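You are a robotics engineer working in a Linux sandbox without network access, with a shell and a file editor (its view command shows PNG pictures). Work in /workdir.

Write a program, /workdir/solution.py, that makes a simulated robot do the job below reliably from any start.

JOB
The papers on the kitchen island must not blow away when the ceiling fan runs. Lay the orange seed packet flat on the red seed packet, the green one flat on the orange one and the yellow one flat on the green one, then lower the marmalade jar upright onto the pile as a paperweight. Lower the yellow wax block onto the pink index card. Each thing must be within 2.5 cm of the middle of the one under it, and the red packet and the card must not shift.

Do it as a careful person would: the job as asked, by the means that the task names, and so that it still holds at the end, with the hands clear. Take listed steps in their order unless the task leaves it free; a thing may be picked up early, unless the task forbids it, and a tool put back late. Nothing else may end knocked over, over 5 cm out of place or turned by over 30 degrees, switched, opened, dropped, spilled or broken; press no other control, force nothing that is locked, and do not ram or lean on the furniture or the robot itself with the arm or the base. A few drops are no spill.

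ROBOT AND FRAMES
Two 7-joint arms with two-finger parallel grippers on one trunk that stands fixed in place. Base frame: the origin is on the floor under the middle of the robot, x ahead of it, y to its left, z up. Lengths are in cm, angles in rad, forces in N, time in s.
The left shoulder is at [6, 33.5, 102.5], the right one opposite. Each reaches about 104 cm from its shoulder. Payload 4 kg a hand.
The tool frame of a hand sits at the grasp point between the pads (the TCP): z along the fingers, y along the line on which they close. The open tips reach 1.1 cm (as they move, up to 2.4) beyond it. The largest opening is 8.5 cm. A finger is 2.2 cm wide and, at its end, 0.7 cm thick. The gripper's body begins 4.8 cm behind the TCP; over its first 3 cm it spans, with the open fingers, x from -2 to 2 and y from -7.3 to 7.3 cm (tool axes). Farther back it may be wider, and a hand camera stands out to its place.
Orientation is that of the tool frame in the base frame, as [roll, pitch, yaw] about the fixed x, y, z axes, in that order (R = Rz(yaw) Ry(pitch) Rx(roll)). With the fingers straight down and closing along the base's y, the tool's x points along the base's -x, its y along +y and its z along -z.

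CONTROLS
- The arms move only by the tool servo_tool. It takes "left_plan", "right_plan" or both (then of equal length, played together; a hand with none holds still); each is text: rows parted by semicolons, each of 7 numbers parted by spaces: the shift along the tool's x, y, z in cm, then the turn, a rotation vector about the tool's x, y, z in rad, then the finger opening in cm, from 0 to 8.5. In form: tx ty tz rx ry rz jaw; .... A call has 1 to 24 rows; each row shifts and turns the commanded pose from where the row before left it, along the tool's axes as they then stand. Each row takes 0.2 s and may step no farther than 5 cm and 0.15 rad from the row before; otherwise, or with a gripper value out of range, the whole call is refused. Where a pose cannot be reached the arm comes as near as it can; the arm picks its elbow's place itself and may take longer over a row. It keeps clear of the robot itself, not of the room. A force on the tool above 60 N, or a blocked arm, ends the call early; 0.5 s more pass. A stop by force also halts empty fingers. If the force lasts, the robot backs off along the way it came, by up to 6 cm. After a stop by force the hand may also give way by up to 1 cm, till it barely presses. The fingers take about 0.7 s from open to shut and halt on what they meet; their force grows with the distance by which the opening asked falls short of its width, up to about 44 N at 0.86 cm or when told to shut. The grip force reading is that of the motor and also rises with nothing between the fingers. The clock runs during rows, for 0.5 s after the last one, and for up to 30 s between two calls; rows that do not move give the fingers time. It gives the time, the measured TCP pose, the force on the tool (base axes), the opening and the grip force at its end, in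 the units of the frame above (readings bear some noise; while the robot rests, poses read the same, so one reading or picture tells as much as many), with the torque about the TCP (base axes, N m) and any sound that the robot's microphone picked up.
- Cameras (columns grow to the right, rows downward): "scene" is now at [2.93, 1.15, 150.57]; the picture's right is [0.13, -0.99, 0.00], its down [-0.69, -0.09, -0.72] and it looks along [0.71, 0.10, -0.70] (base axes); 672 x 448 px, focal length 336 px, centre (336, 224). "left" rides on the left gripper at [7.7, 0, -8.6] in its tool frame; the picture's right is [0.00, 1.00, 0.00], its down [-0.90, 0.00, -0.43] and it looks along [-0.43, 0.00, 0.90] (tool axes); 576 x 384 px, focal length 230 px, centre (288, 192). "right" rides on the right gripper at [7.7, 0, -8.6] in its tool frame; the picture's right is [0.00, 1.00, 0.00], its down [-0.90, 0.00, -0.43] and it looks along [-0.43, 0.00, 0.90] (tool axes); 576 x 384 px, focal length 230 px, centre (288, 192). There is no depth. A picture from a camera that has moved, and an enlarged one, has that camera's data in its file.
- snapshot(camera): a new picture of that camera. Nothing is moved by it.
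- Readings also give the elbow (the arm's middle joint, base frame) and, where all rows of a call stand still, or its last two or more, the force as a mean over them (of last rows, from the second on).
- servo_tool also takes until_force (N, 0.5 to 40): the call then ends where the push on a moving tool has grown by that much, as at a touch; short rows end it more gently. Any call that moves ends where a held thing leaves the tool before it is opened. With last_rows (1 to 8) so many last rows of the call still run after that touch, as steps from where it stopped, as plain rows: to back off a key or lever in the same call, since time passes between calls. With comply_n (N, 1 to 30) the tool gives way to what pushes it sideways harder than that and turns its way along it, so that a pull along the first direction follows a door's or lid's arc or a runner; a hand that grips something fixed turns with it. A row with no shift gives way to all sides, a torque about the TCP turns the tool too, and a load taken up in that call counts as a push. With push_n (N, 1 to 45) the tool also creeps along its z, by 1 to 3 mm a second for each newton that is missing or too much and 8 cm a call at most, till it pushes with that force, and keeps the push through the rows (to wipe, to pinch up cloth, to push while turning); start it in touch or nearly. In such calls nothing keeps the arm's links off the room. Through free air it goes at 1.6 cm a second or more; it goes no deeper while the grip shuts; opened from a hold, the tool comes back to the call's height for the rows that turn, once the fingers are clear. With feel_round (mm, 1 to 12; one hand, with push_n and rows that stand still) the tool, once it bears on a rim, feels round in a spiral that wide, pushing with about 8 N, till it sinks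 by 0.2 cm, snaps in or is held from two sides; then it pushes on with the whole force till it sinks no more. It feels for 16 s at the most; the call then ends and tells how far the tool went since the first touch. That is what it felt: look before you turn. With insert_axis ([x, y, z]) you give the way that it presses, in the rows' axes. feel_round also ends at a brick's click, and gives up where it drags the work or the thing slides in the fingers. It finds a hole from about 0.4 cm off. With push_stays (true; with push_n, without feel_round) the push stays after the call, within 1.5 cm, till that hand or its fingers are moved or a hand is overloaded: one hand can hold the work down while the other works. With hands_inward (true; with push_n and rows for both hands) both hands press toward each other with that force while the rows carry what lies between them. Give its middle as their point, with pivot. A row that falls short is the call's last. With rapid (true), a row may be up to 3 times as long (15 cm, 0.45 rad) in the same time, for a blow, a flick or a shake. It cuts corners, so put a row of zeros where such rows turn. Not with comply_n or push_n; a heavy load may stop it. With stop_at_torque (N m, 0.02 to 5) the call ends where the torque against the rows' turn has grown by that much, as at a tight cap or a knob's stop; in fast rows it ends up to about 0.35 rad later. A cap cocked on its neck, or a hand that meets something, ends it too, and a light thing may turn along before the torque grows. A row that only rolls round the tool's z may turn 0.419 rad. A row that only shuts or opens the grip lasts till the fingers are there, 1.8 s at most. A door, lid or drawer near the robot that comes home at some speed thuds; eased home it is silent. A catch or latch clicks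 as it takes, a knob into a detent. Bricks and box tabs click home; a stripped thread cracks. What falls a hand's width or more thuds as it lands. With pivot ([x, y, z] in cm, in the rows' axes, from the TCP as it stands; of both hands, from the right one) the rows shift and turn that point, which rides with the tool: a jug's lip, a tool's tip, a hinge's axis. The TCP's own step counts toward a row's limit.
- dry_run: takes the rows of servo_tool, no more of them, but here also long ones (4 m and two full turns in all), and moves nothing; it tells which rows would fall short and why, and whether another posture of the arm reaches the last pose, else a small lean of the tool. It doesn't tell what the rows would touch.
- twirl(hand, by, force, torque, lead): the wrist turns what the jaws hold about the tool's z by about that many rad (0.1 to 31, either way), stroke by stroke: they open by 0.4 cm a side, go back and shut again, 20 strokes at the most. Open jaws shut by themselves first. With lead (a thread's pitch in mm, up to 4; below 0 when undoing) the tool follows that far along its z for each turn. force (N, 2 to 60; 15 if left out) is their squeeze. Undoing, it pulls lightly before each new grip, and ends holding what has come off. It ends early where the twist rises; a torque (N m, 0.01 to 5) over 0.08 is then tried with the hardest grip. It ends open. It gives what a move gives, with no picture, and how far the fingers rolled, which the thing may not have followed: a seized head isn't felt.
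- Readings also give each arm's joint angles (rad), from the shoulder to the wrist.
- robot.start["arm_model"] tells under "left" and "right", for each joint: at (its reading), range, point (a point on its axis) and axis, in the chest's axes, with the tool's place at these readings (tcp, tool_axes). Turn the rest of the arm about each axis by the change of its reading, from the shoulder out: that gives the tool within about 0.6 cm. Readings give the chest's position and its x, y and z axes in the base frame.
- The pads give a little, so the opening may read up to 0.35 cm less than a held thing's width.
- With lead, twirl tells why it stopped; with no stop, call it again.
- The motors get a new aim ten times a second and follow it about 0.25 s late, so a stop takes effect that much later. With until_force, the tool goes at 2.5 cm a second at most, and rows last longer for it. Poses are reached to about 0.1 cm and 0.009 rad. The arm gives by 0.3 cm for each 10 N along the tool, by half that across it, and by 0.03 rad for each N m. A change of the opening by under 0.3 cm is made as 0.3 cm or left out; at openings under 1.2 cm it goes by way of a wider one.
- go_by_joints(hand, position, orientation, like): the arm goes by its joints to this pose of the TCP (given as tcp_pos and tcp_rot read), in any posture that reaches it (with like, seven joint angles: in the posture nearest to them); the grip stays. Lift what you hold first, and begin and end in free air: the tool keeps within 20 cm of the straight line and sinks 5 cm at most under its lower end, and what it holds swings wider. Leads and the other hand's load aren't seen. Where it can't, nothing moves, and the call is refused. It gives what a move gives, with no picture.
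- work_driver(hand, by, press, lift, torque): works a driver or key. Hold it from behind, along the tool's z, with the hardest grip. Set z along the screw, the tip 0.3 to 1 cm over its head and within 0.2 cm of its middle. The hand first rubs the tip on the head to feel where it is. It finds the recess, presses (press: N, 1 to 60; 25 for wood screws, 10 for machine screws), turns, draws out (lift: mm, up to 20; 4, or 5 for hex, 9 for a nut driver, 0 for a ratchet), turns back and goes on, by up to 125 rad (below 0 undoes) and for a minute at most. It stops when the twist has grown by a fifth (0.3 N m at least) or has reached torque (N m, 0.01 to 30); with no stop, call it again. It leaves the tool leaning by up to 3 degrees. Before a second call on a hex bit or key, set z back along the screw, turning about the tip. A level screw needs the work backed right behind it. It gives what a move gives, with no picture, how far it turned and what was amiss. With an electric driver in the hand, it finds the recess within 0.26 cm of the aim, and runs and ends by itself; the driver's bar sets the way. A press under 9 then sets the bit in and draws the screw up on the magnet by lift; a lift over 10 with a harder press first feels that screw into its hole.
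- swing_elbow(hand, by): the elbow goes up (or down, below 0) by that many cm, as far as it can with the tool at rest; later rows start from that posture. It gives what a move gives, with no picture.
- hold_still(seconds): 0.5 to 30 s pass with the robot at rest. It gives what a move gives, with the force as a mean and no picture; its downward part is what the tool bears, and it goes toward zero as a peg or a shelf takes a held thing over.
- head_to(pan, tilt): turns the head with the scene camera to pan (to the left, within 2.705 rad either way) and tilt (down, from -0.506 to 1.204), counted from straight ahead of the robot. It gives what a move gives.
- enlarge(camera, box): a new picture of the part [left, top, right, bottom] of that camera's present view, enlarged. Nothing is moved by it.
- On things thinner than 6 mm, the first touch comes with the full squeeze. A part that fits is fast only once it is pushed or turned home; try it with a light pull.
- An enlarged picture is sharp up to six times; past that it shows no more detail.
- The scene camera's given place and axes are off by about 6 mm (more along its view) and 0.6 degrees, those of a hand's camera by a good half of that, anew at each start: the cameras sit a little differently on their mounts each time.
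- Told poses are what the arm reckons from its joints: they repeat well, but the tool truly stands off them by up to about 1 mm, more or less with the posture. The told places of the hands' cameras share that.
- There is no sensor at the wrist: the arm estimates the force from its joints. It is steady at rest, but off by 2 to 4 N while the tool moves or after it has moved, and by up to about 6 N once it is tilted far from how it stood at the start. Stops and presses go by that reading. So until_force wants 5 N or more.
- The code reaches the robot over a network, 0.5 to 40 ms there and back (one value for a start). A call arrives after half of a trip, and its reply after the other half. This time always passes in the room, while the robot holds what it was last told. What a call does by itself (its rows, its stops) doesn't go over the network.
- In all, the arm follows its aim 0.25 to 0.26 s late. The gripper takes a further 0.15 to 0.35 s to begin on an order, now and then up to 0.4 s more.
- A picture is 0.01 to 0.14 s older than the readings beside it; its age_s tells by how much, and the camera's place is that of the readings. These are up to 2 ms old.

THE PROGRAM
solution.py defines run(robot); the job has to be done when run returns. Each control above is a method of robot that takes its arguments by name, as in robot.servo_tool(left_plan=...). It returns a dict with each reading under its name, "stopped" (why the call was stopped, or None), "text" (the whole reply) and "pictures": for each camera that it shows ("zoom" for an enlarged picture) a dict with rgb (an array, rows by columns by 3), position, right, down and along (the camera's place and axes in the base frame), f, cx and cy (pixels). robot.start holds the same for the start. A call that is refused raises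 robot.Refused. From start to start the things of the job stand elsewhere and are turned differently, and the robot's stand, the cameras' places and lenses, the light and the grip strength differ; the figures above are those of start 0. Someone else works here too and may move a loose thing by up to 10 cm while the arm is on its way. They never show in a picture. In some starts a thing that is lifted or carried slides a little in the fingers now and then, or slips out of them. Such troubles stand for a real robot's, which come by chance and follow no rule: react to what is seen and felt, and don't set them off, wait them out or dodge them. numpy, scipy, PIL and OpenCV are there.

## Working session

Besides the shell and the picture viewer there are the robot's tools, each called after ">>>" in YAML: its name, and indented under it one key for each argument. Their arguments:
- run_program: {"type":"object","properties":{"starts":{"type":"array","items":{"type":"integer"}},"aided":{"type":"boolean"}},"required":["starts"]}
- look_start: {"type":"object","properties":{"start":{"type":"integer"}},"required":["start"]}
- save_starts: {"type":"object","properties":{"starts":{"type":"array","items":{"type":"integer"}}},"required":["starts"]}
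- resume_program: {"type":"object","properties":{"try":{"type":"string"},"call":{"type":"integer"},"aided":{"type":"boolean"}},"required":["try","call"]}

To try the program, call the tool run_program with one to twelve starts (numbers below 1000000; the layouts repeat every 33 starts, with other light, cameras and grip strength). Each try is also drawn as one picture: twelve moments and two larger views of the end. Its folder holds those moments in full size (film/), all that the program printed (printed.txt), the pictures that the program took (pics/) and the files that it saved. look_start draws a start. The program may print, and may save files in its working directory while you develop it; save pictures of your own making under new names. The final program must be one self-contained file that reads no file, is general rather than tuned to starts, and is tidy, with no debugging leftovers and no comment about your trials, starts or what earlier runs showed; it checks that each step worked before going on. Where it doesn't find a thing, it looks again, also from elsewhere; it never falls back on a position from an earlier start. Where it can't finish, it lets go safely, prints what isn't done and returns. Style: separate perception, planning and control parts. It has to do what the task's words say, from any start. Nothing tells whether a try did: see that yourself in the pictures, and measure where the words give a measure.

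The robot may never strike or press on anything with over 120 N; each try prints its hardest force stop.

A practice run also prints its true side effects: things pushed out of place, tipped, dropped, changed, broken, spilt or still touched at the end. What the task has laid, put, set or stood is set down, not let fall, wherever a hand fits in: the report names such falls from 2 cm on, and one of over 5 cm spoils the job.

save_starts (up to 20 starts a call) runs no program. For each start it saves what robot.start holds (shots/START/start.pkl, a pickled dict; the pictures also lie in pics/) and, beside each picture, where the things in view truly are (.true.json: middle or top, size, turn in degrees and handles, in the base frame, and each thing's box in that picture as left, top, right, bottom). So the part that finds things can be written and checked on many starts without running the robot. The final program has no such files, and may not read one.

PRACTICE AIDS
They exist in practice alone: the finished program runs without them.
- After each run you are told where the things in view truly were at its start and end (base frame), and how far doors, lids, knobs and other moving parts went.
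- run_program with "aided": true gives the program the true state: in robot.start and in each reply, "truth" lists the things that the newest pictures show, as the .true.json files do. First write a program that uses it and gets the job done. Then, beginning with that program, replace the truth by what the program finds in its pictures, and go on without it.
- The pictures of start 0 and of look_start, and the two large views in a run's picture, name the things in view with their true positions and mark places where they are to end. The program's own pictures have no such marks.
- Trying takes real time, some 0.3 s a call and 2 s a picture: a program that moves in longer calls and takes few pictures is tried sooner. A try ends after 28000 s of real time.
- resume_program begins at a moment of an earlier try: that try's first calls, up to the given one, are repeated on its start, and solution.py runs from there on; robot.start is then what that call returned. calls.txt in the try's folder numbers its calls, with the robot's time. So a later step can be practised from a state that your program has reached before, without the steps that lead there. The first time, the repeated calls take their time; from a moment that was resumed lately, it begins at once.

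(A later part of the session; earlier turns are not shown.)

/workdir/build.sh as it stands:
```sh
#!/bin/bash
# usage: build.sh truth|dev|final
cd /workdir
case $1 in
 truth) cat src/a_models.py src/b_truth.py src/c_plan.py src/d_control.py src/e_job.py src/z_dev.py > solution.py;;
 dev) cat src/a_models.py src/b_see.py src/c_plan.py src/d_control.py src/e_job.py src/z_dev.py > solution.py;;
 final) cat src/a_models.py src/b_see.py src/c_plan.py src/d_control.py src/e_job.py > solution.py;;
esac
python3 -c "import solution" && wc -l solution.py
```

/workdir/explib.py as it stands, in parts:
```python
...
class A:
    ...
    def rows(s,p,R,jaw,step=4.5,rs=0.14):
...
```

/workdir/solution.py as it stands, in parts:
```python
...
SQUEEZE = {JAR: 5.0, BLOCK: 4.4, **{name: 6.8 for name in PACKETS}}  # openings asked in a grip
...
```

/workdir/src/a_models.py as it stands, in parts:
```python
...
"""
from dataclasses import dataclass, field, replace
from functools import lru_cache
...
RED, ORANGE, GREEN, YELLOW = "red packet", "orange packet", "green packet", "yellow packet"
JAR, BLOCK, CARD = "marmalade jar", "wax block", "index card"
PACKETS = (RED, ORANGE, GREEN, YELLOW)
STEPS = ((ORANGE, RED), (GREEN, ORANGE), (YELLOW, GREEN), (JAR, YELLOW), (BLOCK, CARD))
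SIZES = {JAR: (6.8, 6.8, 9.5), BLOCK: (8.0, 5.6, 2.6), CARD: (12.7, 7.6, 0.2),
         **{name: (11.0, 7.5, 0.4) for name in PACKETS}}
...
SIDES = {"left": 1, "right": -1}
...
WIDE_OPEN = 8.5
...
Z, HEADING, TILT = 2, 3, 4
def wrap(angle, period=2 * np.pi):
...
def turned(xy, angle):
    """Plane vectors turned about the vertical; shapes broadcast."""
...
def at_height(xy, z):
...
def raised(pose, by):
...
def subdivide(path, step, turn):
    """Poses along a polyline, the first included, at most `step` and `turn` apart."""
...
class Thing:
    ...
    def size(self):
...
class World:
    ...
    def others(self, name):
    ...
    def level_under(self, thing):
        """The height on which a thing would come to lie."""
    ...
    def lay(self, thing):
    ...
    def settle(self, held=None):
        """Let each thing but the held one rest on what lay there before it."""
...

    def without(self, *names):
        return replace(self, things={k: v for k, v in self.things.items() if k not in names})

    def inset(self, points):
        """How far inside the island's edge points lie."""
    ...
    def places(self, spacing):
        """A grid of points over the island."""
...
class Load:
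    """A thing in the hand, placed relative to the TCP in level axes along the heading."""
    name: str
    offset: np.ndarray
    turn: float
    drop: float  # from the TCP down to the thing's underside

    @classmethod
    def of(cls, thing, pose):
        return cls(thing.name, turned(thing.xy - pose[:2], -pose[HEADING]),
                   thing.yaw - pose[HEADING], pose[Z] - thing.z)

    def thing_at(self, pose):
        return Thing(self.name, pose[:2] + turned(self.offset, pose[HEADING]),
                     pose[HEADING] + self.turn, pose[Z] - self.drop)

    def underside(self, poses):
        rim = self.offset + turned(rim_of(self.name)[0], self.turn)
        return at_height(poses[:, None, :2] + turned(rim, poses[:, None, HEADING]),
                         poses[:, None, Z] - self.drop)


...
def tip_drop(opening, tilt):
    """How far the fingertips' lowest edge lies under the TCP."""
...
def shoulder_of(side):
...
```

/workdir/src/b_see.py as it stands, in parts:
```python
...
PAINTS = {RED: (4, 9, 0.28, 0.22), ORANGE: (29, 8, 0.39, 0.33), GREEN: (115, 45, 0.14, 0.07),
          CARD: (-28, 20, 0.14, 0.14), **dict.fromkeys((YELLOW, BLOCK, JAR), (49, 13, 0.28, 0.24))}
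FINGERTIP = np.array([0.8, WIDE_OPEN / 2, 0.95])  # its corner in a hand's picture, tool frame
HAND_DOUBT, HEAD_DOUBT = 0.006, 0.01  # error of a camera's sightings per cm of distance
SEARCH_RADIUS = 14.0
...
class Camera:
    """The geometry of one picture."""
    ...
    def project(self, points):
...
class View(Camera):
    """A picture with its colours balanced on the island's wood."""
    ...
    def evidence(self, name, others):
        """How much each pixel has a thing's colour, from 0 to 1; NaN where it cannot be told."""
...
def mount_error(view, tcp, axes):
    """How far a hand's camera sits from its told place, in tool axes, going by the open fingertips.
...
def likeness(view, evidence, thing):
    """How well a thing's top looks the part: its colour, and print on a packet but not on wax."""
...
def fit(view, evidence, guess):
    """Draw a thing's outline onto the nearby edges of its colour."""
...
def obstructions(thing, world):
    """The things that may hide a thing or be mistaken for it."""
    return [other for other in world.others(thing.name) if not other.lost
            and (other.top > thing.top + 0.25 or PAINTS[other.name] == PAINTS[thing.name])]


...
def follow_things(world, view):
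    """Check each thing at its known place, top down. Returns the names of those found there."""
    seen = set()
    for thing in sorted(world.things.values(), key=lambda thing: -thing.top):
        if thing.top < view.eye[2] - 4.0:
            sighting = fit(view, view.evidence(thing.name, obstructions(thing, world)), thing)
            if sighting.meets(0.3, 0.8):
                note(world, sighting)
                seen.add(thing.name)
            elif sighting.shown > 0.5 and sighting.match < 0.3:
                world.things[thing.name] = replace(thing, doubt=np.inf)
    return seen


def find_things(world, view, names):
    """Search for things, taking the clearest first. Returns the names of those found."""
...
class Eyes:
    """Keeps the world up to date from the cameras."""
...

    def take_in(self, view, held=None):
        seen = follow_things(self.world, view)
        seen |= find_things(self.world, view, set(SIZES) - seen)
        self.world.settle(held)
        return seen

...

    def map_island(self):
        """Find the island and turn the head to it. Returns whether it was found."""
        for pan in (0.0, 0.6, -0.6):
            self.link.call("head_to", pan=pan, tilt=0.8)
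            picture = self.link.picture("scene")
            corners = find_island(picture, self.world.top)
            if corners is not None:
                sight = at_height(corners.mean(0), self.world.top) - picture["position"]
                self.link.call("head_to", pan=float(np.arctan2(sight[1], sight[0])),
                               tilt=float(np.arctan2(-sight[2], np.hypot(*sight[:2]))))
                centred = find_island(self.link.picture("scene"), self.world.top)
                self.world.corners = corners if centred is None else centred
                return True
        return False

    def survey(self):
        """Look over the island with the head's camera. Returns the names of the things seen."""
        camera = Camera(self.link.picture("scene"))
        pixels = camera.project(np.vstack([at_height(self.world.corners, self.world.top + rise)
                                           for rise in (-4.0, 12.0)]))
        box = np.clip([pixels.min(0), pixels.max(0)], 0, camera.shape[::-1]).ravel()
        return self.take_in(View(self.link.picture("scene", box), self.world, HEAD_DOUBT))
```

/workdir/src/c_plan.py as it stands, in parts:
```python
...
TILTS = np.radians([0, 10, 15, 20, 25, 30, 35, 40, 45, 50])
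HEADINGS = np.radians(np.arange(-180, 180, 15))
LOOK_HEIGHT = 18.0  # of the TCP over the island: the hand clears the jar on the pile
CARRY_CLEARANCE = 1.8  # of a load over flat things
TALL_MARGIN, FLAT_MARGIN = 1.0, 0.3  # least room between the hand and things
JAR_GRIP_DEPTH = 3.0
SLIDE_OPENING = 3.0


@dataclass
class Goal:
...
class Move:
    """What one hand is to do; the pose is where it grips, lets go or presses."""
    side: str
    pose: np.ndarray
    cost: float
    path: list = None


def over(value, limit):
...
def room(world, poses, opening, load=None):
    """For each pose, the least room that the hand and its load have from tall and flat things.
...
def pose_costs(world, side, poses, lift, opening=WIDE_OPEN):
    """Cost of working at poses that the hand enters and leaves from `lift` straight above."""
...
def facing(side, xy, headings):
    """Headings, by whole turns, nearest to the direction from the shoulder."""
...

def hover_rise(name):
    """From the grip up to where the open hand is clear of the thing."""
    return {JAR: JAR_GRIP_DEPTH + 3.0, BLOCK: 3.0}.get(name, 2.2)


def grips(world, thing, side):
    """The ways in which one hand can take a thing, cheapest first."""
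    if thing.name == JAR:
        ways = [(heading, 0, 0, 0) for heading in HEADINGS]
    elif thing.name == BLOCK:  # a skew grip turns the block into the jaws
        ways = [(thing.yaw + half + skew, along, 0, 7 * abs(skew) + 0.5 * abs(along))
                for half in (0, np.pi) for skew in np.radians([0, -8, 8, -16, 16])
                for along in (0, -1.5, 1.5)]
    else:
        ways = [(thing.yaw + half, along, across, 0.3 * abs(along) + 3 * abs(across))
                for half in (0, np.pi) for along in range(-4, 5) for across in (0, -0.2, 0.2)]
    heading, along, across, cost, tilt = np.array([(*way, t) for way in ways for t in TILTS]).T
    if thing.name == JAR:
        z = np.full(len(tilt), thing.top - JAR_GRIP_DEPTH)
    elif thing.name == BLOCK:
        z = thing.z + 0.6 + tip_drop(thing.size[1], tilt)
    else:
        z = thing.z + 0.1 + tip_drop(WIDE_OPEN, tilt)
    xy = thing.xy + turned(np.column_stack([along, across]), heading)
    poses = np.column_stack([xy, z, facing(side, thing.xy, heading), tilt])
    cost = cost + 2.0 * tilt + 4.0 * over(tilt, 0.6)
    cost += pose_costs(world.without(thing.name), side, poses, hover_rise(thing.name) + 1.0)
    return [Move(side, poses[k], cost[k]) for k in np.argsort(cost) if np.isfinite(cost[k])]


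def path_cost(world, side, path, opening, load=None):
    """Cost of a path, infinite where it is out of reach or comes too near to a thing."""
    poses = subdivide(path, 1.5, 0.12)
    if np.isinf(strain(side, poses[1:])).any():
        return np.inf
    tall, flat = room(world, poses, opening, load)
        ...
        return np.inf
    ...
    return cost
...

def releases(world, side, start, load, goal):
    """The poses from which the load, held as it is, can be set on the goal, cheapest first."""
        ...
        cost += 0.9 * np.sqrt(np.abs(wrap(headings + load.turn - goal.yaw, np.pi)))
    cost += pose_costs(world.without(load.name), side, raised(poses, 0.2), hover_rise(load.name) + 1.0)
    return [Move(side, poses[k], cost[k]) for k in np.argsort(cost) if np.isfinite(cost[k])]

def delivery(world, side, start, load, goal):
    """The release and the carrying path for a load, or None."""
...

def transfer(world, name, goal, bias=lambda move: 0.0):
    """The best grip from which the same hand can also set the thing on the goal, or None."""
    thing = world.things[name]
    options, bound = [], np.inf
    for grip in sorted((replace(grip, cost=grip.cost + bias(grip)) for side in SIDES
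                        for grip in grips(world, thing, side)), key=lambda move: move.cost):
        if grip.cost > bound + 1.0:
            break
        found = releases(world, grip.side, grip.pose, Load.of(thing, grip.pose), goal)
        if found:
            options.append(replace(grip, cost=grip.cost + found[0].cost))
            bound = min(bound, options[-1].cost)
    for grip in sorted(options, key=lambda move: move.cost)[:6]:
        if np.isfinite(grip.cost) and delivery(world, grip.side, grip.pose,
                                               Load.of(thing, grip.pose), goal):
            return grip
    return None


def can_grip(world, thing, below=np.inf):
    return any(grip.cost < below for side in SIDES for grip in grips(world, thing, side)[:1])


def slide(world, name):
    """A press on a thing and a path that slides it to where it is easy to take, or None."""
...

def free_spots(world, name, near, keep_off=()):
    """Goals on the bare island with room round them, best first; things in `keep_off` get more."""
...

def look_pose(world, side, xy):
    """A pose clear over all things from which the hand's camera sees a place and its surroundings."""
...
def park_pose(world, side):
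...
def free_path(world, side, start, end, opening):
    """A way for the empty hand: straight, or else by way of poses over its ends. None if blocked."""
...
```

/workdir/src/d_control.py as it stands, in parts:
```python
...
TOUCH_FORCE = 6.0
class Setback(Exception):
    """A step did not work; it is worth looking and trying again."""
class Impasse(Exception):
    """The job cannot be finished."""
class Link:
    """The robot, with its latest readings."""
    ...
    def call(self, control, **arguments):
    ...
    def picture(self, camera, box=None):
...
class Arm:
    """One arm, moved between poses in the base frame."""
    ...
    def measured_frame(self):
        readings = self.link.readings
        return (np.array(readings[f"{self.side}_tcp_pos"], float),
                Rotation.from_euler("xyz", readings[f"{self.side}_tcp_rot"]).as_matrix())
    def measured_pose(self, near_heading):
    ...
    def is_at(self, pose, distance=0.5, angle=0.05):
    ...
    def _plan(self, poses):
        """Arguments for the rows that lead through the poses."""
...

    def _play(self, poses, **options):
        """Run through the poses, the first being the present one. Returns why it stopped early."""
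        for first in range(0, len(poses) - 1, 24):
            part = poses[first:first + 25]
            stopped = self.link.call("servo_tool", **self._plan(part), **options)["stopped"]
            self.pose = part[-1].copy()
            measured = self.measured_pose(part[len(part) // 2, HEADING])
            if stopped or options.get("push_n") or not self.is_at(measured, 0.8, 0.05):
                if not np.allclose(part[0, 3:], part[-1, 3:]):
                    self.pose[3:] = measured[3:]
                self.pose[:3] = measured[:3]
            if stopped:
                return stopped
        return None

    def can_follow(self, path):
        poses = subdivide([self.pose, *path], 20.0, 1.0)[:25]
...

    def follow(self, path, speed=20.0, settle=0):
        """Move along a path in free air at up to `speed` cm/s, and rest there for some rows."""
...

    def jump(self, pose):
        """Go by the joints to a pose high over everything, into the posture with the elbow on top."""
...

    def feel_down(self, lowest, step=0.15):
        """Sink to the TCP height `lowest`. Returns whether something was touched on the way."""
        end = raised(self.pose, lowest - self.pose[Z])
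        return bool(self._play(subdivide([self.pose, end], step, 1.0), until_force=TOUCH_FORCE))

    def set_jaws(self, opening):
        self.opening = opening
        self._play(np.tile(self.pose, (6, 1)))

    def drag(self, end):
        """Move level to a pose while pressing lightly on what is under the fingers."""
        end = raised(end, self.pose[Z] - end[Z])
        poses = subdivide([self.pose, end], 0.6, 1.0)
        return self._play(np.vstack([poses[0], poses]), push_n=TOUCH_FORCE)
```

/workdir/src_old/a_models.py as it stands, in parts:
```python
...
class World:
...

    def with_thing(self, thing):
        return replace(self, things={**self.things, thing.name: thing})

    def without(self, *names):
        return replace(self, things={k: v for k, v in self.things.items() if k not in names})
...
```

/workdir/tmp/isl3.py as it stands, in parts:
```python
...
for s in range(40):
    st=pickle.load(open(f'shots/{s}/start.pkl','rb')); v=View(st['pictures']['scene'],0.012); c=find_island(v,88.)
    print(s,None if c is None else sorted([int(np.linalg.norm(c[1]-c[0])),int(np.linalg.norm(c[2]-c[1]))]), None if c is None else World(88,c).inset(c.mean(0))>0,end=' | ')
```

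View /workdir/tmp/m.png

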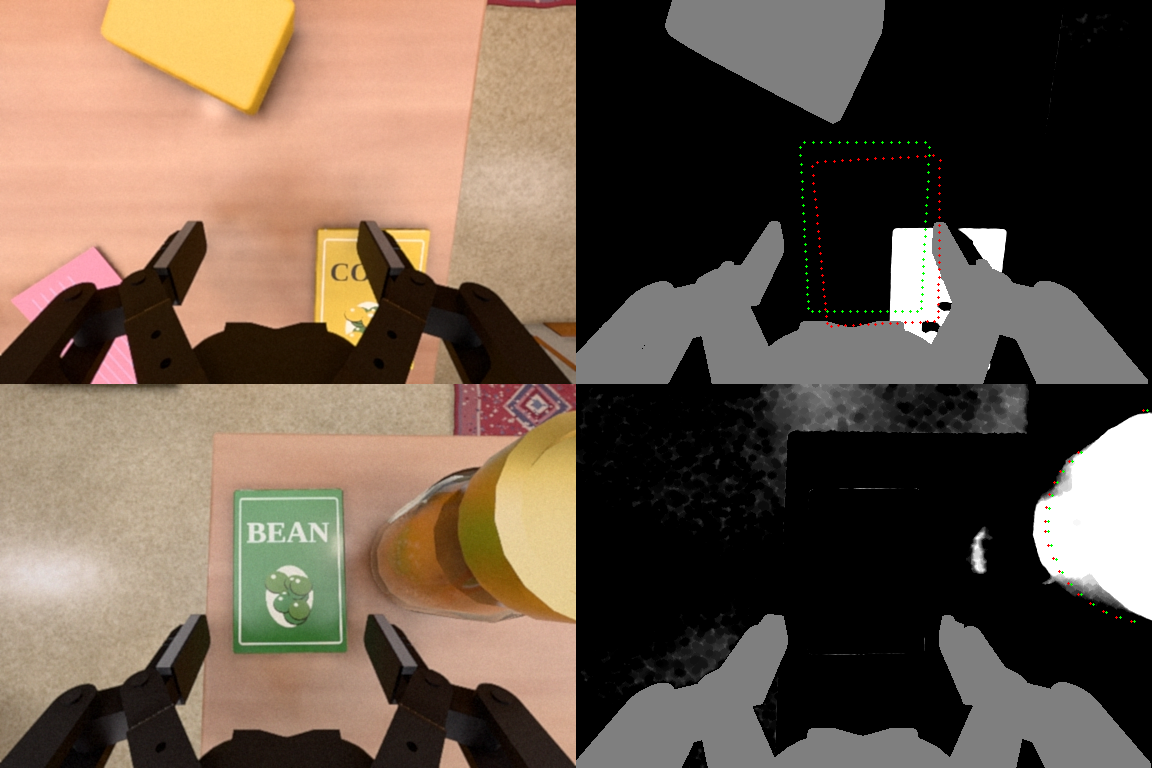

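```bash
cd /workdir; python3 - <<'E'
import pickle,numpy as np
z=[[pickle.load(open(f'shots/{s}/start.pkl','rb'))[k+'_tcp_pos'][2] for k in('left','right')] for s in range(40)]; print(np.min(z),np.max(z))
def sub(path,pairs):
    s=open(path).read()
    for a,b in pairs:
        assert s.count(a)==1,(path,a,s.count(a))
        s=s.replace(a,b)
    open(path,'w').write(s)
def cut(path,a,b,new):
    s=open(path).read(); i=s.index(a); j=s.index(b,i) if b else len(s); open(path,'w').write(s[:i]+new+s[j:])
open('tmp/ed.py','w').write('''
def sub(path,pairs):
    s=open(path).read()
    for a,b in pairs:
        assert s.count(a)==1,(path,a,s.count(a))
        s=s.replace(a,b)
    open(path,'w').write(s)
def cut(path,a,b,new):
    s=open(path).read(); i=s.index(a); j=s.index(b,i) if b else len(s); open(path,'w').write(s[:i]+new+s[j:])
''')
# ---------- models
sub('src/a_models.py',[
('''    @classmethod
    def of(cls, thing, pose):
        return cls(thing.name, turned(thing.xy - pose[:2], -pose[HEADING]),
                   thing.yaw - pose[HEADING], pose[Z] - thing.z)
''','''    @classmethod
    def of(cls, thing, pose):
        drop = max(pose[Z] - thing.z, tip_drop(thing.size[1], pose[TILT]))
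        return cls(thing.name, turned(thing.xy - pose[:2], -pose[HEADING]),
                   thing.yaw - pose[HEADING], drop)
'''),
('''    def without(self, *names):''','''    def with_thing(self, thing):
        return replace(self, things={**self.things, thing.name: thing})

    def without(self, *names):'''),
])
# ---------- perception
sub('src/b_see.py',[
('''          CARD: (-28, 20, 0.14, 0.14), **dict.fromkeys((YELLOW, BLOCK, JAR), (49, 13, 0.28, 0.24))}''',
'''          YELLOW: (49, 13, 0.3, 0.26), BLOCK: (49, 13, 0.3, 0.26), JAR: (49, 13, 0.28, 0.24),
          CARD: (-28, 20, 0.14, 0.14)}'''),
('PAINTS[other.name] == PAINTS[thing.name]','PAINTS[other.name][0] == PAINTS[thing.name][0]'),
('''            sighting = fit(view, view.evidence(thing.name, obstructions(thing, world)), thing)
''','''            evidence = view.evidence(thing.name, obstructions(thing, world))
            sighting = fit(view, evidence, thing)
'''),
('''            elif sighting.shown > 0.5 and sighting.match < 0.3:''','''            elif sighting.shown > 0.5 and likeness(view, evidence, thing) < 0.4:'''),
])
cut('src/b_see.py','    def take_in(self','    def map_island','''    def calibrated(self, side):
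        return bool(self.mount_errors[side])

    def look(self, arm, held=None):
        """Look with a hand's camera. Returns the names of the things seen."""
        view = View(self.link.picture(arm.side), self.world, ROUGH_DOUBT)
        tcp, axes = arm.measured_frame()
        error = mount_error(view, tcp, axes) if arm.opening == WIDE_OPEN else None
        if error is not None:
            self.mount_errors[arm.side].append(error)
        if self.calibrated(arm.side):
            view.eye += axes @ np.median(self.mount_errors[arm.side], 0)
            view.doubt = FINE_DOUBT
        seen = follow_things(self.world, view)
        seen |= find_things(self.world, view, set(SIZES) - seen)
        self.world.settle(held)
        return seen

''')
cut('src/b_see.py','    def survey(self',None,'''    def survey(self, names):
        """Find roughly where things are with the head's camera."""
        camera = Camera(self.link.picture("scene"))
        pixels = camera.project(np.vstack([at_height(self.world.corners, self.world.top + rise)
                                           for rise in (-4.0, 12.0)]))
        box = np.clip([pixels.min(0), pixels.max(0)], 0, camera.shape[::-1]).ravel()
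        fresh = replace(self.world, things={})
        found = find_things(fresh, View(self.link.picture("scene", box), fresh, ROUGH_DOUBT), set(SIZES))
        self.world.things.update({name: fresh.things[name] for name in names if name in found})
        self.world.settle()
''')
sub('src/b_see.py',[("HAND_DOUBT, HEAD_DOUBT = 0.006, 0.01  # error of a camera's sightings per cm of distance","FINE_DOUBT, ROUGH_DOUBT = 0.006, 0.025  # error per cm of distance, with and without calibration")])
# ---------- planning
sub('src/c_plan.py',[
('CARRY_CLEARANCE = 1.8','CARRY_CLEARANCE = 2.2'),
('''def hover_rise(name):
    """From the grip up to where the open hand is clear of the thing."""
    return {JAR: JAR_GRIP_DEPTH + 3.0, BLOCK: 3.0}.get(name, 2.2)
''','''def hover_over(thing, pose):
    """The pose straight above at which the open hand is clear of a thing."""
    return raised(pose, thing.top + tip_drop(WIDE_OPEN, pose[TILT]) + 1.9 - pose[Z])


def headroom(name):
    """How far a hand must be able to rise from where it takes or leaves a thing."""
    return {JAR: JAR_GRIP_DEPTH + 4.0, BLOCK: 4.0}.get(name, 3.2)
'''),
('''    path: list = None
''','''    path: list = None
    level: float = None  # of the fingertips in a pinch
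'''),
])
cut('src/c_plan.py','def grips(','def path_cost','''def grip_ways(world, thing):
    """Rows of heading, offsets along and across it, the level to grip at, and cost."""
    halves = thing.yaw + np.array([0, np.pi])
    if thing.name == JAR:
        return [(heading, 0, 0, thing.top - JAR_GRIP_DEPTH, 0) for heading in HEADINGS]
    if thing.name == BLOCK:  # a skew grip turns the block into the jaws
        return [(heading + skew, along, 0, thing.z + 0.6, 7 * abs(skew) + 0.5 * abs(along))
                for heading in halves for skew in np.radians([0, -8, 8, -16, 16])
                for along in (0, -1.5, 1.5)]
    ways = [(heading, along, across, world.top, 0.3 * abs(along) + 3 * abs(across))
            for heading in halves for along in (0, -1, 1, -2, 2, -3, 3, -4, 4, -4.8, 4.8)
            for across in (0, -0.2, 0.2)]
    if thing.z > world.top + 0.1:  # on top of another thing it can be pinched where that bears it
        ways += [(heading, along, 0, thing.z, cost + 1.5) for heading, along, across, _, cost in ways
                 if across == 0 and min(other.gap(thing.xy + turned([along, 0], heading))
                                        for other in world.others(thing.name)) < 1.0]
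    return ways


def grips(world, thing, side):
    """The ways in which one hand can take a thing, cheapest first."""
    heading, along, across, level, cost, tilt = np.array(
        [(*way, tilt) for way in grip_ways(world, thing) for tilt in TILTS]).T
    above = {JAR: 0.0, BLOCK: tip_drop(thing.size[1], tilt)}.get(thing.name, 0.1 + tip_drop(WIDE_OPEN, tilt))
    poses = np.column_stack([thing.xy + turned(np.column_stack([along, across]), heading),
                             level + above, facing(side, thing.xy, heading), tilt])
    rest = world.without(thing.name)
    cost = cost + 2.0 * tilt + 4.0 * over(tilt, 0.6) + pose_costs(rest, side, poses, headroom(thing.name))
    if thing.flat and thing.z > world.top + 0.1:  # the closing fingers must not catch what is under it
        cost[room(rest, poses, SQUEEZE[thing.name])[1] < 0] = np.inf
    return [Move(side, poses[k], cost[k], level=level[k]) for k in np.argsort(cost) if np.isfinite(cost[k])]


''')
sub('src/c_plan.py',[
('SLIDE_OPENING = 3.0\n','SLIDE_OPENING = 3.0\nSQUEEZE = {JAR: 5.0, BLOCK: 4.4, **dict.fromkeys(PACKETS, 6.8)}  # openings asked in a grip\n'),
('''    cost += pose_costs(world.without(load.name), side, raised(poses, 0.2), hover_rise(load.name) + 1.0)
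''','''    cost += pose_costs(world.without(load.name), side, raised(poses, 0.2), headroom(load.name))
    for other in world.others(load.name):  # the load should not come to lie over a neighbour
        if other.gap(goal.xy) > 0:
            penalty = np.inf if other.top > goal.z + 0.1 else 3.0
            cost += np.where(other.gap(load.underside(poses)).min(1) < 0.3, penalty, 0)
'''),
('''def releases(''','''def carry_legs(world, load, path):
    """A path in legs, which are short wherever a load that slid down would push something."""
    poses = subdivide(path, 1.0, 0.1)[1:]
    gaps = [other.gap(load.underside(poses)).min(1) for other in world.others(load.name)]
    return np.split(poses, np.nonzero(np.min(gaps, 0)[1:] < 0.5)[0] + 1)


def releases('''),
])
cut('src/c_plan.py','def transfer(','def slide(','''def transfer(world, name, goal, bias=lambda move: 0.0):
    """The best grip from which the same hand can also set the thing on the goal, or None."""
    thing = world.things[name]
    options, bound = [], np.inf
    for grip in sorted((replace(grip, cost=grip.cost + bias(grip)) for side in SIDES
                        for grip in grips(world, thing, side)), key=lambda move: move.cost):
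        if grip.cost > bound + 1.0:
            break
        for release in releases(world, grip.side, grip.pose, Load.of(thing, grip.pose), goal)[:1]:
            options.append((grip.cost + release.cost, grip))
            bound = min(bound, options[-1][0])
    best = None
    for least, grip in sorted(options, key=lambda option: option[0])[:8]:
        if best and best.cost < least + 2.0:
            break
        release = delivery(world, grip.side, grip.pose, Load.of(thing, grip.pose), goal)
        if release and (best is None or grip.cost + release.cost < best.cost):
            best = replace(grip, cost=grip.cost + release.cost)
    return best


''')
cut('src/c_plan.py','def free_spots(','def look_pose(','''def free_spots(world, name, near):
    """Goals on the bare island with room round them, best first."""
    spots = world.places(3.0)
    spots = spots[world.inset(spots) > 7.0]
    radius = np.hypot(*SIZES[name][:2]) / 2 if name != JAR else SIZES[name][0] / 2
    cost = 0.03 * np.linalg.norm(spots - near, axis=1)
    for other in world.others(name):
        gap = other.gap(spots) - radius
        cost += np.where(gap > 1.5, 0.2 * over(7.0, gap), np.inf)
    goals = []
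    for k in np.argsort(cost):
        if np.isfinite(cost[k]) and all(np.linalg.norm(spots[k] - goal.xy) > 7 for goal in goals):
            goals.append(Goal(spots[k], world.top, None if name == JAR else 0.0))
    return goals[:6]


def detour(world, name, goal, movable, worth):
    """A thing and a free spot for it that bring a transfer's cost under `worth`, or None.

    That is a tall thing in the way, or the thing itself, to be gripped anew there.
    """
    options = []
    for other in (world.things[other] for other in (*movable, name)):
        if other.name != name and not transfer(world.without(other.name), name, goal):
            continue
        for spot in free_spots(world, other.name, other.xy if other.name != name else goal.xy):
            first = transfer(world, other.name, spot)
            after = world.with_thing(replace(other, xy=spot.xy, z=spot.z, yaw=0.0))
            second = first and transfer(after, name, goal)
            if second and max(first.cost, second.cost) < worth:
                options.append((first.cost + second.cost, other.name, spot))
    return min(options, key=lambda option: option[0])[1:] if options else None


''')
# ---------- control
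cut('src/d_control.py','    def _play(','    def can_follow','''    def _play(self, poses, **options):
        """Run through the poses, the first being the present one. Returns why it stopped early."""
        for first in range(0, len(poses) - 1, 24):
            part = poses[first:first + 25]
            stopped = self.link.call("servo_tool", **self._plan(part), **options)["stopped"]
            self.pose = part[-1].copy()
            measured = self.measured_pose(part[len(part) // 2, HEADING])
            if stopped or not self.is_at(measured, 1.0, 0.05):
                if not np.allclose(part[0, 3:], part[-1, 3:]):
                    self.pose[3:] = measured[3:]
                self.pose[:3] = measured[:3]
                return stopped or "out of reach"
        return None

''')
cut('src/d_control.py','    def follow(','    def jump','''    def glide(self, path, speed, settle=0):
        """Move along a path at up to `speed` cm/s and rest for some rows. Returns why it stopped early."""
        poses = subdivide([self.pose, *path], 0.2 * speed, min(0.13, 0.007 * speed))
        return self._play(np.vstack([poses, *[poses[-1]] * settle]))

    def follow(self, path, speed=20.0, settle=0):
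        stopped = self.glide(path, speed, settle)
        if stopped:
            raise Setback(f"the {self.side} arm did not get there: {stopped}")

''')
cut('src/d_control.py','    def feel_down(',None,'''    def feel_down(self, lowest, step=0.15):
        """Sink to the TCP height `lowest`. Returns whether something was touched on the way.

        The force reading wanders, so a stop counts only once another push gets no farther.
        """
        while True:
            start = self.pose[Z]
            poses = subdivide([self.pose, raised(self.pose, min(lowest - start, 0))], step, 1.0)
            if not self._play(poses, until_force=TOUCH_FORCE):
                return False
            if self.pose[Z] > start - 0.25:
                return True

    def set_jaws(self, opening):
        self.opening = opening
        self._play(np.tile(self.pose, (6, 1)))
''')
E
cat > src/e_job.py <<'E'


# ======================================================================================
# The job
# ======================================================================================

GOOD_OFFSET = 2.0  # of the 2.5 allowed; the rest is for the error of measuring
FINE = 0.55  # doubt under which a thing's place is known well enough to work near it
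EASY = 7.5  # cost of a transfer above which it pays to make room first
ATTEMPTS = 12


class Job:
    def __init__(self, robot):
        self.link = Link(robot)
        self.arms = {side: Arm(self.link, side) for side in SIDES}
        self.world = World()
        self.eyes = Eyes(self.link, self.world)
        self.load, self.carrier, self.grip_width = None, None, None
        self.done = {}  # the name of each thing that is in place, and of what it lies on
        self.failed_grips = []

    # ---- Getting about

    def travel(self, arm, pose, settle=0):
        """Take an empty hand to a pose among the things."""
        path = free_path(self.world, arm.side, arm.pose, pose, arm.opening)
        if path is None:
            path = [raised(end, over(self.world.top + 14.0, end[Z])) for end in (arm.pose, pose)] + [pose]
        arm.follow(path, settle=settle)

    def soar(self, arm, pose):
        """Take an empty hand to a pose high over all things."""
        if arm.pose[Z] < self.world.top + LOOK_HEIGHT - 1.0:
            self.travel(arm, look_pose(self.world, arm.side, arm.pose[:2]))
        if arm.is_at(pose, 1.5, 0.06):
            return
        if not arm.is_at(pose, 12.0, 0.4):
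            with suppress(Setback):
                return arm.jump(pose)
        arm.follow([pose])

    def parked(self, side):
        return self.arms[side].is_at(park_pose(self.world, side), 4.0, 0.2)

    def park(self, keep=None):
        for side, arm in self.arms.items():
            if side != keep and not self.parked(side):
                self.soar(arm, park_pose(self.world, side))

    def nearest_side(self, xy):
        """The hand to look at a place with: the nearer one, unless the other is at work and near."""
        def effort(side):
            distance = np.linalg.norm(xy - shoulder_of(side)[:2])
            return 0.1 * distance + over(distance, 80.0) + 3.0 * self.parked(side)
        return min(SIDES, key=effort)

    # ---- Looking

    def look(self, arm):
        """Bring the world up to date from a hand's camera. Returns the names of the things seen."""
        seen = self.eyes.look(arm, self.load and self.load.name)
        things = self.world.things
        for name, base in reversed(self.done.items()):
            if things[base].lost and not things[name].lost:  # it is hidden under what lies on it
                things[base] = replace(things[base], xy=things[name].xy, doubt=things[name].doubt)
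                self.world.settle(self.load and self.load.name)
        return seen

    def look_over(self, xy, side=None):
        """Look down on a place. A hand's camera is first calibrated against the bare island."""
        side = side or self.nearest_side(xy)
        self.park(keep=side)
        middle = self.world.corners.mean(0)
        for spot in (middle, middle + [0, 12.0], middle - [0, 12.0], middle + [8.0, 0]):
            if not self.eyes.calibrated(side):
                self.soar(self.arms[side], look_pose(self.world, side, spot))
                self.look(self.arms[side])
        self.soar(self.arms[side], look_pose(self.world, side, xy))
        return self.look(self.arms[side])

    def measure(self, name, side, aside):
        """Look at a thing from over it or `aside` cm beside it. Returns whether it was seen well."""
        for _ in range(2):
            if name not in self.world.things:
                return False
            xy = self.world.things[name].xy
            side = side or self.nearest_side(xy)
            ahead = xy - shoulder_of(side)[:2]
            across = turned(ahead, np.pi / 2) / np.linalg.norm(ahead)
            across *= 1 if self.world.inset(xy + 10 * across) > self.world.inset(xy - 10 * across) else -1
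            if name not in self.look_over(xy + aside * across, side):
                return False
            if self.world.things[name].doubt < FINE:
                return True
        return False

    def inspect(self, name, side=None):
        """Measure a thing with a hand's camera, and search for it if it is not where it was."""
        thing = self.world.things.get(name)
        on_pile = name == JAR and thing is not None and thing.z > self.world.top + 0.5
        for aside in (14.0, -14.0, 0.0) if on_pile else (0.0, 12.0, -12.0):
            if self.measure(name, side, aside):
                return
        self.park()
        self.eyes.survey([name])
        if self.measure(name, side, 0.0):
            return
        low, high = self.world.corners.min(0), self.world.corners.max(0)
        for across, ahead in product((0.85, 0.5, 0.15), (0.3, 0.75)):
            if name in self.look_over(low + (high - low) * [ahead, across]) \
                    and (self.world.things[name].doubt < FINE or self.measure(name, side, 0.0)):
                return
        raise Impasse(f"the {name} is not to be found")

    def unsure(self):
        """The uncovered things whose place is not known well."""
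        return [name for name in SIZES if name not in self.done.values()
                and (name not in self.world.things or self.world.things[name].doubt >= FINE)]

    def locate_all(self):
        for name in SIZES:
            if name in self.unsure():
                self.inspect(name)

    def feel_top(self):
        """Measure the island's height by touching a bare spot."""
        tilt = np.radians(15)
        for spot in free_spots(self.world, JAR, self.world.things[ORANGE].xy):
            side = self.nearest_side(spot.xy)
            pose = np.array([*spot.xy, self.world.top + tip_drop(WIDE_OPEN, tilt),
                             look_pose(self.world, side, spot.xy)[HEADING], tilt])
            if pose_costs(self.world, side, pose[None], 4.0)[0] > 1.0:
                continue
            self.look_over(spot.xy, side)
            if np.isinf(pose_costs(self.world, side, pose[None], 4.0)[0]):
                continue
            arm = self.arms[side]
            self.travel(arm, raised(pose, 2.0))
            if arm.feel_down(pose[Z] - 3.0):
                self.world.top += arm.pose[Z] - pose[Z]
                self.world.settle()
            arm.follow([raised(arm.pose, 2.5)], speed=8.0)
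            return

    # ---- Taking

    def bias(self, grip):
        """Extra cost of a grip: for leaving the present pose, or because it did not work before."""
        change = np.abs(grip.pose - self.arms[grip.side].pose)
        cost = 0.0 if change[:2].max() < 0.6 and change[3:].max() < 0.06 else 0.4
        for other in self.failed_grips:
            change = np.abs(grip.pose - other.pose)
            if other.side == grip.side and change[:3].max() < 1.5 and change[3:].max() < 0.1:
                cost += 3.0
        return cost + 0.5 * self.parked(grip.side)

    def line_up(self, name, goal_of):
        """Bring a hand just over a thing, following it by sight. Returns the grip to be made."""
        watcher = None
        for _ in range(8):
            thing, goal = self.world.things[name], goal_of()
            grip = transfer(self.world, name, goal, self.bias)
            if grip is None:
                raise Setback(f"there is no free grip on the {name}")
            arm, hover = self.arms[grip.side], hover_over(thing, grip.pose)
            if watcher is not arm:
                self.inspect(name, grip.side)
                watcher = arm
            elif not arm.is_at(hover, 0.7, 0.06):
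                self.travel(arm, hover, settle=2)
                if name not in self.look(arm):
                    watcher = None
            else:
                release = delivery(self.world, grip.side, grip.pose, Load.of(thing, grip.pose), goal)
                if arm.can_follow([grip.pose, *release.path, release.pose]):
                    return grip
                self.failed_grips.append(grip)
            if self.unsure():
                self.locate_all()
                watcher = None
        raise Setback(f"the hand could not be lined up with the {name}")

    def reach_down(self, arm, thing, grip):
        """Lower the open fingers round a thing. Returns whether they got there."""
        if not thing.flat:
            return not arm.feel_down(grip.pose[Z], step=0.4) or arm.pose[Z] < grip.pose[Z] + 0.4
        tips = tip_drop(WIDE_OPEN, grip.pose[TILT])
        arm.feel_down(self.world.top + tips - 0.5)
        height = arm.pose[Z] - tips
        if height > grip.level + 0.7:
            return False
        if grip.level > self.world.top + 0.1:  # up from what was touched, to shut just over the level
            floors = [self.world.top] + [other.top for other in self.world.others(thing.name)]
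            floor = min(floors, key=lambda top: abs(top - height))
            growth = tip_drop(thing.size[1], grip.pose[TILT]) - tips
            arm.follow([raised(arm.pose, grip.level - floor + growth + 0.08)], speed=2.0, settle=1)
        return True

    def take(self, name, grip):
        arm, thing = self.arms[grip.side], self.world.things[name]
        arm.follow([hover_over(thing, grip.pose)], speed=5.0, settle=1)
        if self.reach_down(arm, thing, grip):
            arm.set_jaws(SQUEEZE[name])
        if not arm.holding:
            self.failed_grips.append(grip)
            self.let_go(arm, thing)
            raise Setback(f"the fingers did not get hold of the {name}")
        load = Load.of(thing, arm.measured_pose(arm.pose[HEADING]))
        self.load = replace(load, offset=load.offset * [1, 0], turn=0.0)
        self.carrier, self.grip_width = arm, arm.width

    # ---- Carrying and setting down

    def load_has_slid(self):
        return self.carrier.width < self.grip_width - 0.35

    def check_load(self):
        """Make sure that the load is still held, and measure how it sits in the fingers now."""
        arm, name = self.carrier, self.load.name
        if not arm.holding:
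            raise Setback(f"the {name} slipped out of the fingers")
        if self.load_has_slid():  # find its underside by touch
            level = self.world.level_under(self.load.thing_at(arm.pose))
            arm.feel_down(level + self.load.drop, step=0.2)
            self.load, self.grip_width = replace(self.load, drop=arm.pose[Z] - level), arm.width
            arm.follow([raised(arm.pose, CARRY_CLEARANCE)], speed=5.0, settle=1)
        self.world.things[name] = self.load.thing_at(arm.pose)
        if name in self.look(arm) and name != JAR:  # the fingers hide too much of the jar's lid
            seen = Load.of(self.world.things[name], arm.measured_pose(arm.pose[HEADING]))
            self.load = replace(seen, drop=self.load.drop)

    def carry(self, path):
        """Take the load along a path, and stop as soon as it is felt to slide."""
        arm = self.carrier
        legs = [path] if self.load.name in PACKETS else carry_legs(self.world, self.load, [arm.pose, *path])
        for leg in legs:
            stopped = arm.glide(leg, speed=12.0, settle=1)
            if self.load_has_slid():
                return
            if stopped:
                raise Setback(f"the {self.load.name} did not get there: {stopped}")

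    def deliver(self, goal_of):
        """Bring the load over its goal, which is asked for anew after each look, and set it down."""
        arm = self.carrier
        self.carry([raised(arm.pose, CARRY_CLEARANCE)])
        for _ in range(6):
            self.check_load()
            goal = goal_of()
            miss = goal.xy - self.load.thing_at(arm.pose).xy
            if np.linalg.norm(miss) < 1.0:
                arm.follow([arm.pose + np.append(miss, [0, 0, 0])], speed=5.0, settle=1)
                self.set_down()
                return
            release = delivery(self.world, arm.side, arm.pose, self.load, goal)
            if release is None:
                break
            self.carry(release.path)
        raise Setback(f"the {self.load.name} could not be brought to its place")

    def set_down(self):
        """Lower the load until it is borne, and let go."""
        arm, thing = self.carrier, self.load.thing_at(self.carrier.pose)
        if arm.holding:
            lowest = self.world.level_under(thing) + self.load.drop - (0.8 if thing.flat else 2.0)
            if arm.feel_down(lowest, step=0.2) and thing.flat:
                arm.glide([raised(arm.pose, 0.12)], speed=2.0)  # or the tips would drag what is below
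        self.load = self.carrier = None
        self.world.lay(thing)
        self.let_go(arm, self.world.things[thing.name])

    def let_go(self, arm, thing):
        """Open the fingers and draw them up clear of a thing, which then wants measuring."""
        thing.doubt = 1.0
        if arm.opening < WIDE_OPEN:
            arm.set_jaws(WIDE_OPEN)
        clear = hover_over(thing, arm.pose)
        if clear[Z] > arm.pose[Z]:
            arm.follow([clear], speed=7.0)

    def move(self, name, goal_of):
        self.take(name, self.line_up(name, goal_of))
        self.deliver(goal_of)

    def slide(self, name, press):
        """Press on a thing with the fingertips and slide it to where it can be taken."""
        arm, start = self.arms[press.side], self.world.things[name].xy
        self.inspect(name, press.side)
        self.travel(arm, raised(press.pose, 2.0), settle=2)
        if name not in self.look(arm) or np.linalg.norm(self.world.things[name].xy - start) > 1.2:
            raise Setback(f"the {name} is no longer where it was")
        arm.set_jaws(SLIDE_OPENING)
        if arm.feel_down(press.pose[Z] - 0.5):
            shift, pressed = press.path[0] - press.pose, raised(arm.pose, -0.15)
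            arm.glide([pressed, pressed + shift], speed=3.0, settle=1)
            self.world.things[name].xy = start + shift[:2]
        arm.glide([raised(arm.pose, 2.5)], speed=5.0)
        self.let_go(arm, self.world.things[name])

    # ---- The steps

    def in_place(self, name, base):
        thing, under = self.world.things[name], self.world.things[base]
        return np.linalg.norm(thing.xy - under.xy) < GOOD_OFFSET and abs(thing.z - under.top) < 0.1

    def advance(self, name, base):
        """Set a thing on its base or, where that is too hard as things lie, make it easier."""
        def goal_of():
            under = self.world.things[base]
            return Goal(under.xy, under.top, None if name == JAR else under.yaw)

        grip = transfer(self.world, name, goal_of())
        if grip is None or grip.cost > EASY:
            movable = [other for other in (JAR, BLOCK) if other != name and other not in self.done]
            aside = detour(self.world, name, goal_of(), movable, grip.cost - 1.0 if grip else np.inf)
            if aside:
                return self.move(aside[0], lambda: aside[1])
        if grip:
            return self.move(name, goal_of)
        press = slide(self.world, name) if name != JAR else None
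        if press is None:
            raise Impasse(f"there is no way to take the {name}")
        self.slide(name, press)

    def persist(self, action):
        """Repeat an action until it reports success, with empty hands at the start of each go."""
        for _ in range(ATTEMPTS):
            try:
                if self.load:
                    self.set_down()
                if action():
                    return
            except Setback as setback:
                print(f"Setback: {setback}")
        raise Impasse("too many setbacks")

    def prepare(self):
        self.park()
        if self.world.corners is None and not self.eyes.map_island():
            raise Impasse("the island is not to be found")
        self.eyes.survey(self.unsure())
        self.locate_all()
        self.feel_top()
        return True

    def stack(self, name, base):
        self.locate_all()
        if self.in_place(name, base):
            self.done[name] = base
            return True
        self.done.pop(name, None)
        self.advance(name, base)
        return False

    def work(self):
        self.persist(self.prepare)
        for name, base in STEPS:
            self.persist(lambda: self.stack(name, base))
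        self.world.things[JAR].doubt = 1.0  # a last look at the pile
        self.persist(lambda: self.stack(JAR, YELLOW))

    def withdraw(self):
        with suppress(Setback):
            if self.load:
                self.set_down()
        with suppress(Setback):
            self.park()


def run(robot):
    job = Job(robot)
    try:
        job.work()
    except Impasse as impasse:
        print(f"Giving up: {impasse}")
    finally:
        job.withdraw()
    for name, base in STEPS:
        if name not in job.done or not job.in_place(name, base):
            print(f"Not done: the {name} is not on the {base}")
E
sed -i 's/^from dataclasses import/from contextlib import suppress\nfrom dataclasses import/' src/a_models.py
cat > src/z_dev.py <<'E'


# ---- development hooks
import pickle, copy, time, traceback
np.set_printoptions(precision=2,suppress=True,linewidth=170)
_J=[]; _LOG=[]; _TR=[]
def _say(*a): _TR.append('%6.1f '%_J[0].link.readings['time_s']+' '.join(str(x) for x in a))
_print=print
def print(*a): _print(*a); _say('PRINT',*a)
_ji=Job.__init__
def _init(self,robot): _ji(self,robot); _J.append(self)
Job.__init__=_init
_pic=Link.picture
def _picture(self,camera,box=None):
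    p=_pic(self,camera,box); j=_J[0]
    _LOG.append(dict(cam=camera,box=box,pic={k:v for k,v in p.items() if k!='rgb'},png=cv2.imencode('.png',p['rgb'])[1],
        read={k:v for k,v in self.readings.items() if k not in('pictures','text','arm_model')},
        world=dict(top=j.world.top,corners=j.world.corners,things={n:dict(vars(t)) for n,t in copy.deepcopy(j.world.things).items()}),
        loads={j.carrier.side:dict(vars(j.load))} if j.load else {},done=list(j.done),pose={s:a.pose.copy() for s,a in j.arms.items()},opening={s:a.opening for s,a in j.arms.items()},
        cal=copy.deepcopy(j.eyes.mount_errors)))
    return p
Link.picture=_picture
def _trace(cls,name,fmt):
    f=getattr(cls,name)
    def g(self,*a,**k):
        r=f(self,*a,**k); _say(name,fmt(self,r,*a,**k)); return r
    setattr(cls,name,g)
def _p(p): return '(%.2f %.2f %.2f h%.0f t%.0f)'%(p[0],p[1],p[2]-88,np.degrees(p[3]),np.degrees(p[4]))
def _st(a):
    e=a.measured_pose(a.pose[3])-a.pose; R=a.link.readings
    return '%s %s err %s F %s w %.2f g %.0f'%(a.side[0],_p(a.pose),e[:3],R[a.side+'_ft_force'],a.width,R[a.side+'_grip_force'])
def _w(j,seen):
    old=_LOG[-1]['world']['things']; out=[]
    for n,t in j.world.things.items():
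        d=np.linalg.norm(t.xy-old[n]['xy']) if n in old else 99
        out.append(n[:3]+('*' if n in seen else '')+('(LOST)' if t.lost else '(%.1f)'%t.doubt)+(' MOVED %.1f %s z%.1f'%(d,t.xy,t.z-88) if d>1 and (n not in old or old[n]['doubt']<1.1 or d>4) else ''))
    return ' '.join(out)
_trace(Arm,'feel_down',lambda s,r,lowest,**k:'%s low %.2f %s'%(r,lowest-88,_st(s)))
_trace(Arm,'set_jaws',lambda s,r,o:'%.1f %s'%(o,_st(s)))
_trace(Arm,'glide',lambda s,r,p,*a,**k:'%d %s %s'%(len(p),_st(s),r or ''))
_trace(Arm,'jump',lambda s,r,p:_st(s))
_trace(Arm,'can_follow',lambda s,r,p:'%s %s'%(r,'' if r else s.link.readings['text']))
_trace(Job,'line_up',lambda s,r,n,g:'%s %s cost %.1f level %.1f'%(n,_p(r.pose),r.cost,r.level-s.world.top))
_trace(Job,'check_load',lambda s,r:'%s off %s turn %.0f drop %.2f'%(s.load.name,s.load.offset,np.degrees(wrap(s.load.turn,np.pi)),s.load.drop))
_trace(Job,'feel_top',lambda s,r:'%.2f'%s.world.top)
_trace(Job,'slide',lambda s,r,n,p:'SLID %s'%n)
_trace(Job,'in_place',lambda s,r,n,b:'%s %s %.2f %s'%(r,n,np.linalg.norm(s.world.things[n].xy-s.world.things[b].xy),s.world.things[n].xy))
_trace(Job,'look',lambda s,r,a:'#%d %s %s'%(len(_LOG)-1,a.side[0],_w(s,r)))
_trace(Eyes,'survey',lambda s,r,n:'#%d %s'%(len(_LOG)-1,_w(s,())))
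_detour=detour
def detour(*a):
    r=_detour(*a); _say('DETOUR',r); return r
#FAULTS
_run=run
def run(robot):
    t=time.process_time()
    try: _run(robot)
    except Exception: _TR.append(traceback.format_exc()); raise
    finally:
        _say('cpu %.0f pics %d'%(time.process_time()-t,len(_LOG)))
        pickle.dump(_LOG,open('log.pkl','wb')); open('trace.txt','w').write('\n'.join(_TR)+'\n')
E
./build.sh dev; cat offplan.py | head -30
```

```text
106.58 119.52
1489 solution.py
import json,sys,time
exec(open('src/a_models.py').read()); exec(open('src/c_plan.py').read())
np.set_printoptions(precision=1,suppress=True,linewidth=160)
NAMES={'carrot seed packet':ORANGE,'tomato seed packet':RED,'bean seed packet':GREEN,'corn seed packet':YELLOW,'marmalade jar':JAR,'beeswax block':BLOCK,'batch card':CARD}
def from_truth(t):
    n=NAMES[t['name']]
    return Thing(n,np.array(t['centre'][:2]),np.radians(t['yaw']+(90 if n in PACKETS else 0)),t['foot_top_z'][0],True)
def layout(s):
    w=World()
    for c in ['scene','left','right']:
        for t in json.load(open(f'shots/{s}/pics/000_{c}.true.json'))['things']:
            if t['name'] in NAMES: w.things[NAMES[t['name']]]=from_truth(t)
    P=np.array([t.xy for t in w.things.values()]); lo=P.min(0)-5; hi=P.max(0)+5
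    w.corners=np.array([[lo[0],lo[1]],[hi[0],lo[1]],[hi[0],hi[1]],[lo[0],hi[1]]])
    return w
def show(p): return '(%.1f %.1f h%.0f t%.0f)'%(p[0],p[1],np.degrees(p[3]),np.degrees(p[4]))
if __name__=='__main__':
  for s in range(33):
    w=layout(s); out=[]; t0=time.time()
    for n,b in STEPS:
        B=w.things[b]; goal=Goal(B.xy,B.top,None if n==JAR else B.yaw)
        g=transfer(w,n,goal)
        if g is None:
            sl=slide(w,n) if n!=JAR else None
            out.append(f'\n    {n} NONE grip={can_grip(w,w.things[n])} nojar={transfer(w.without(JAR),n,goal) is not None if n!=JAR else 0} slide={sl and (sl.path[0]-sl.pose)[:2]}\n    ')
            w.things[n]=Thing(n,B.xy,B.yaw,B.top); continue
        L=Load.of(w.things[n],g.pose); d=delivery(w,g.side,g.pose,L,goal)
        fp=free_path(w,g.side,look_pose(w,g.side,w.things[n].xy),raised(g.pose,hover_rise(n)),8.5)
        w.things[n]=L.thing_at(d.pose)
        fq=free_path(w,g.side,raised(d.pose,hover_rise(n)),look_pose(w,g.side,B.xy),8.5)
```

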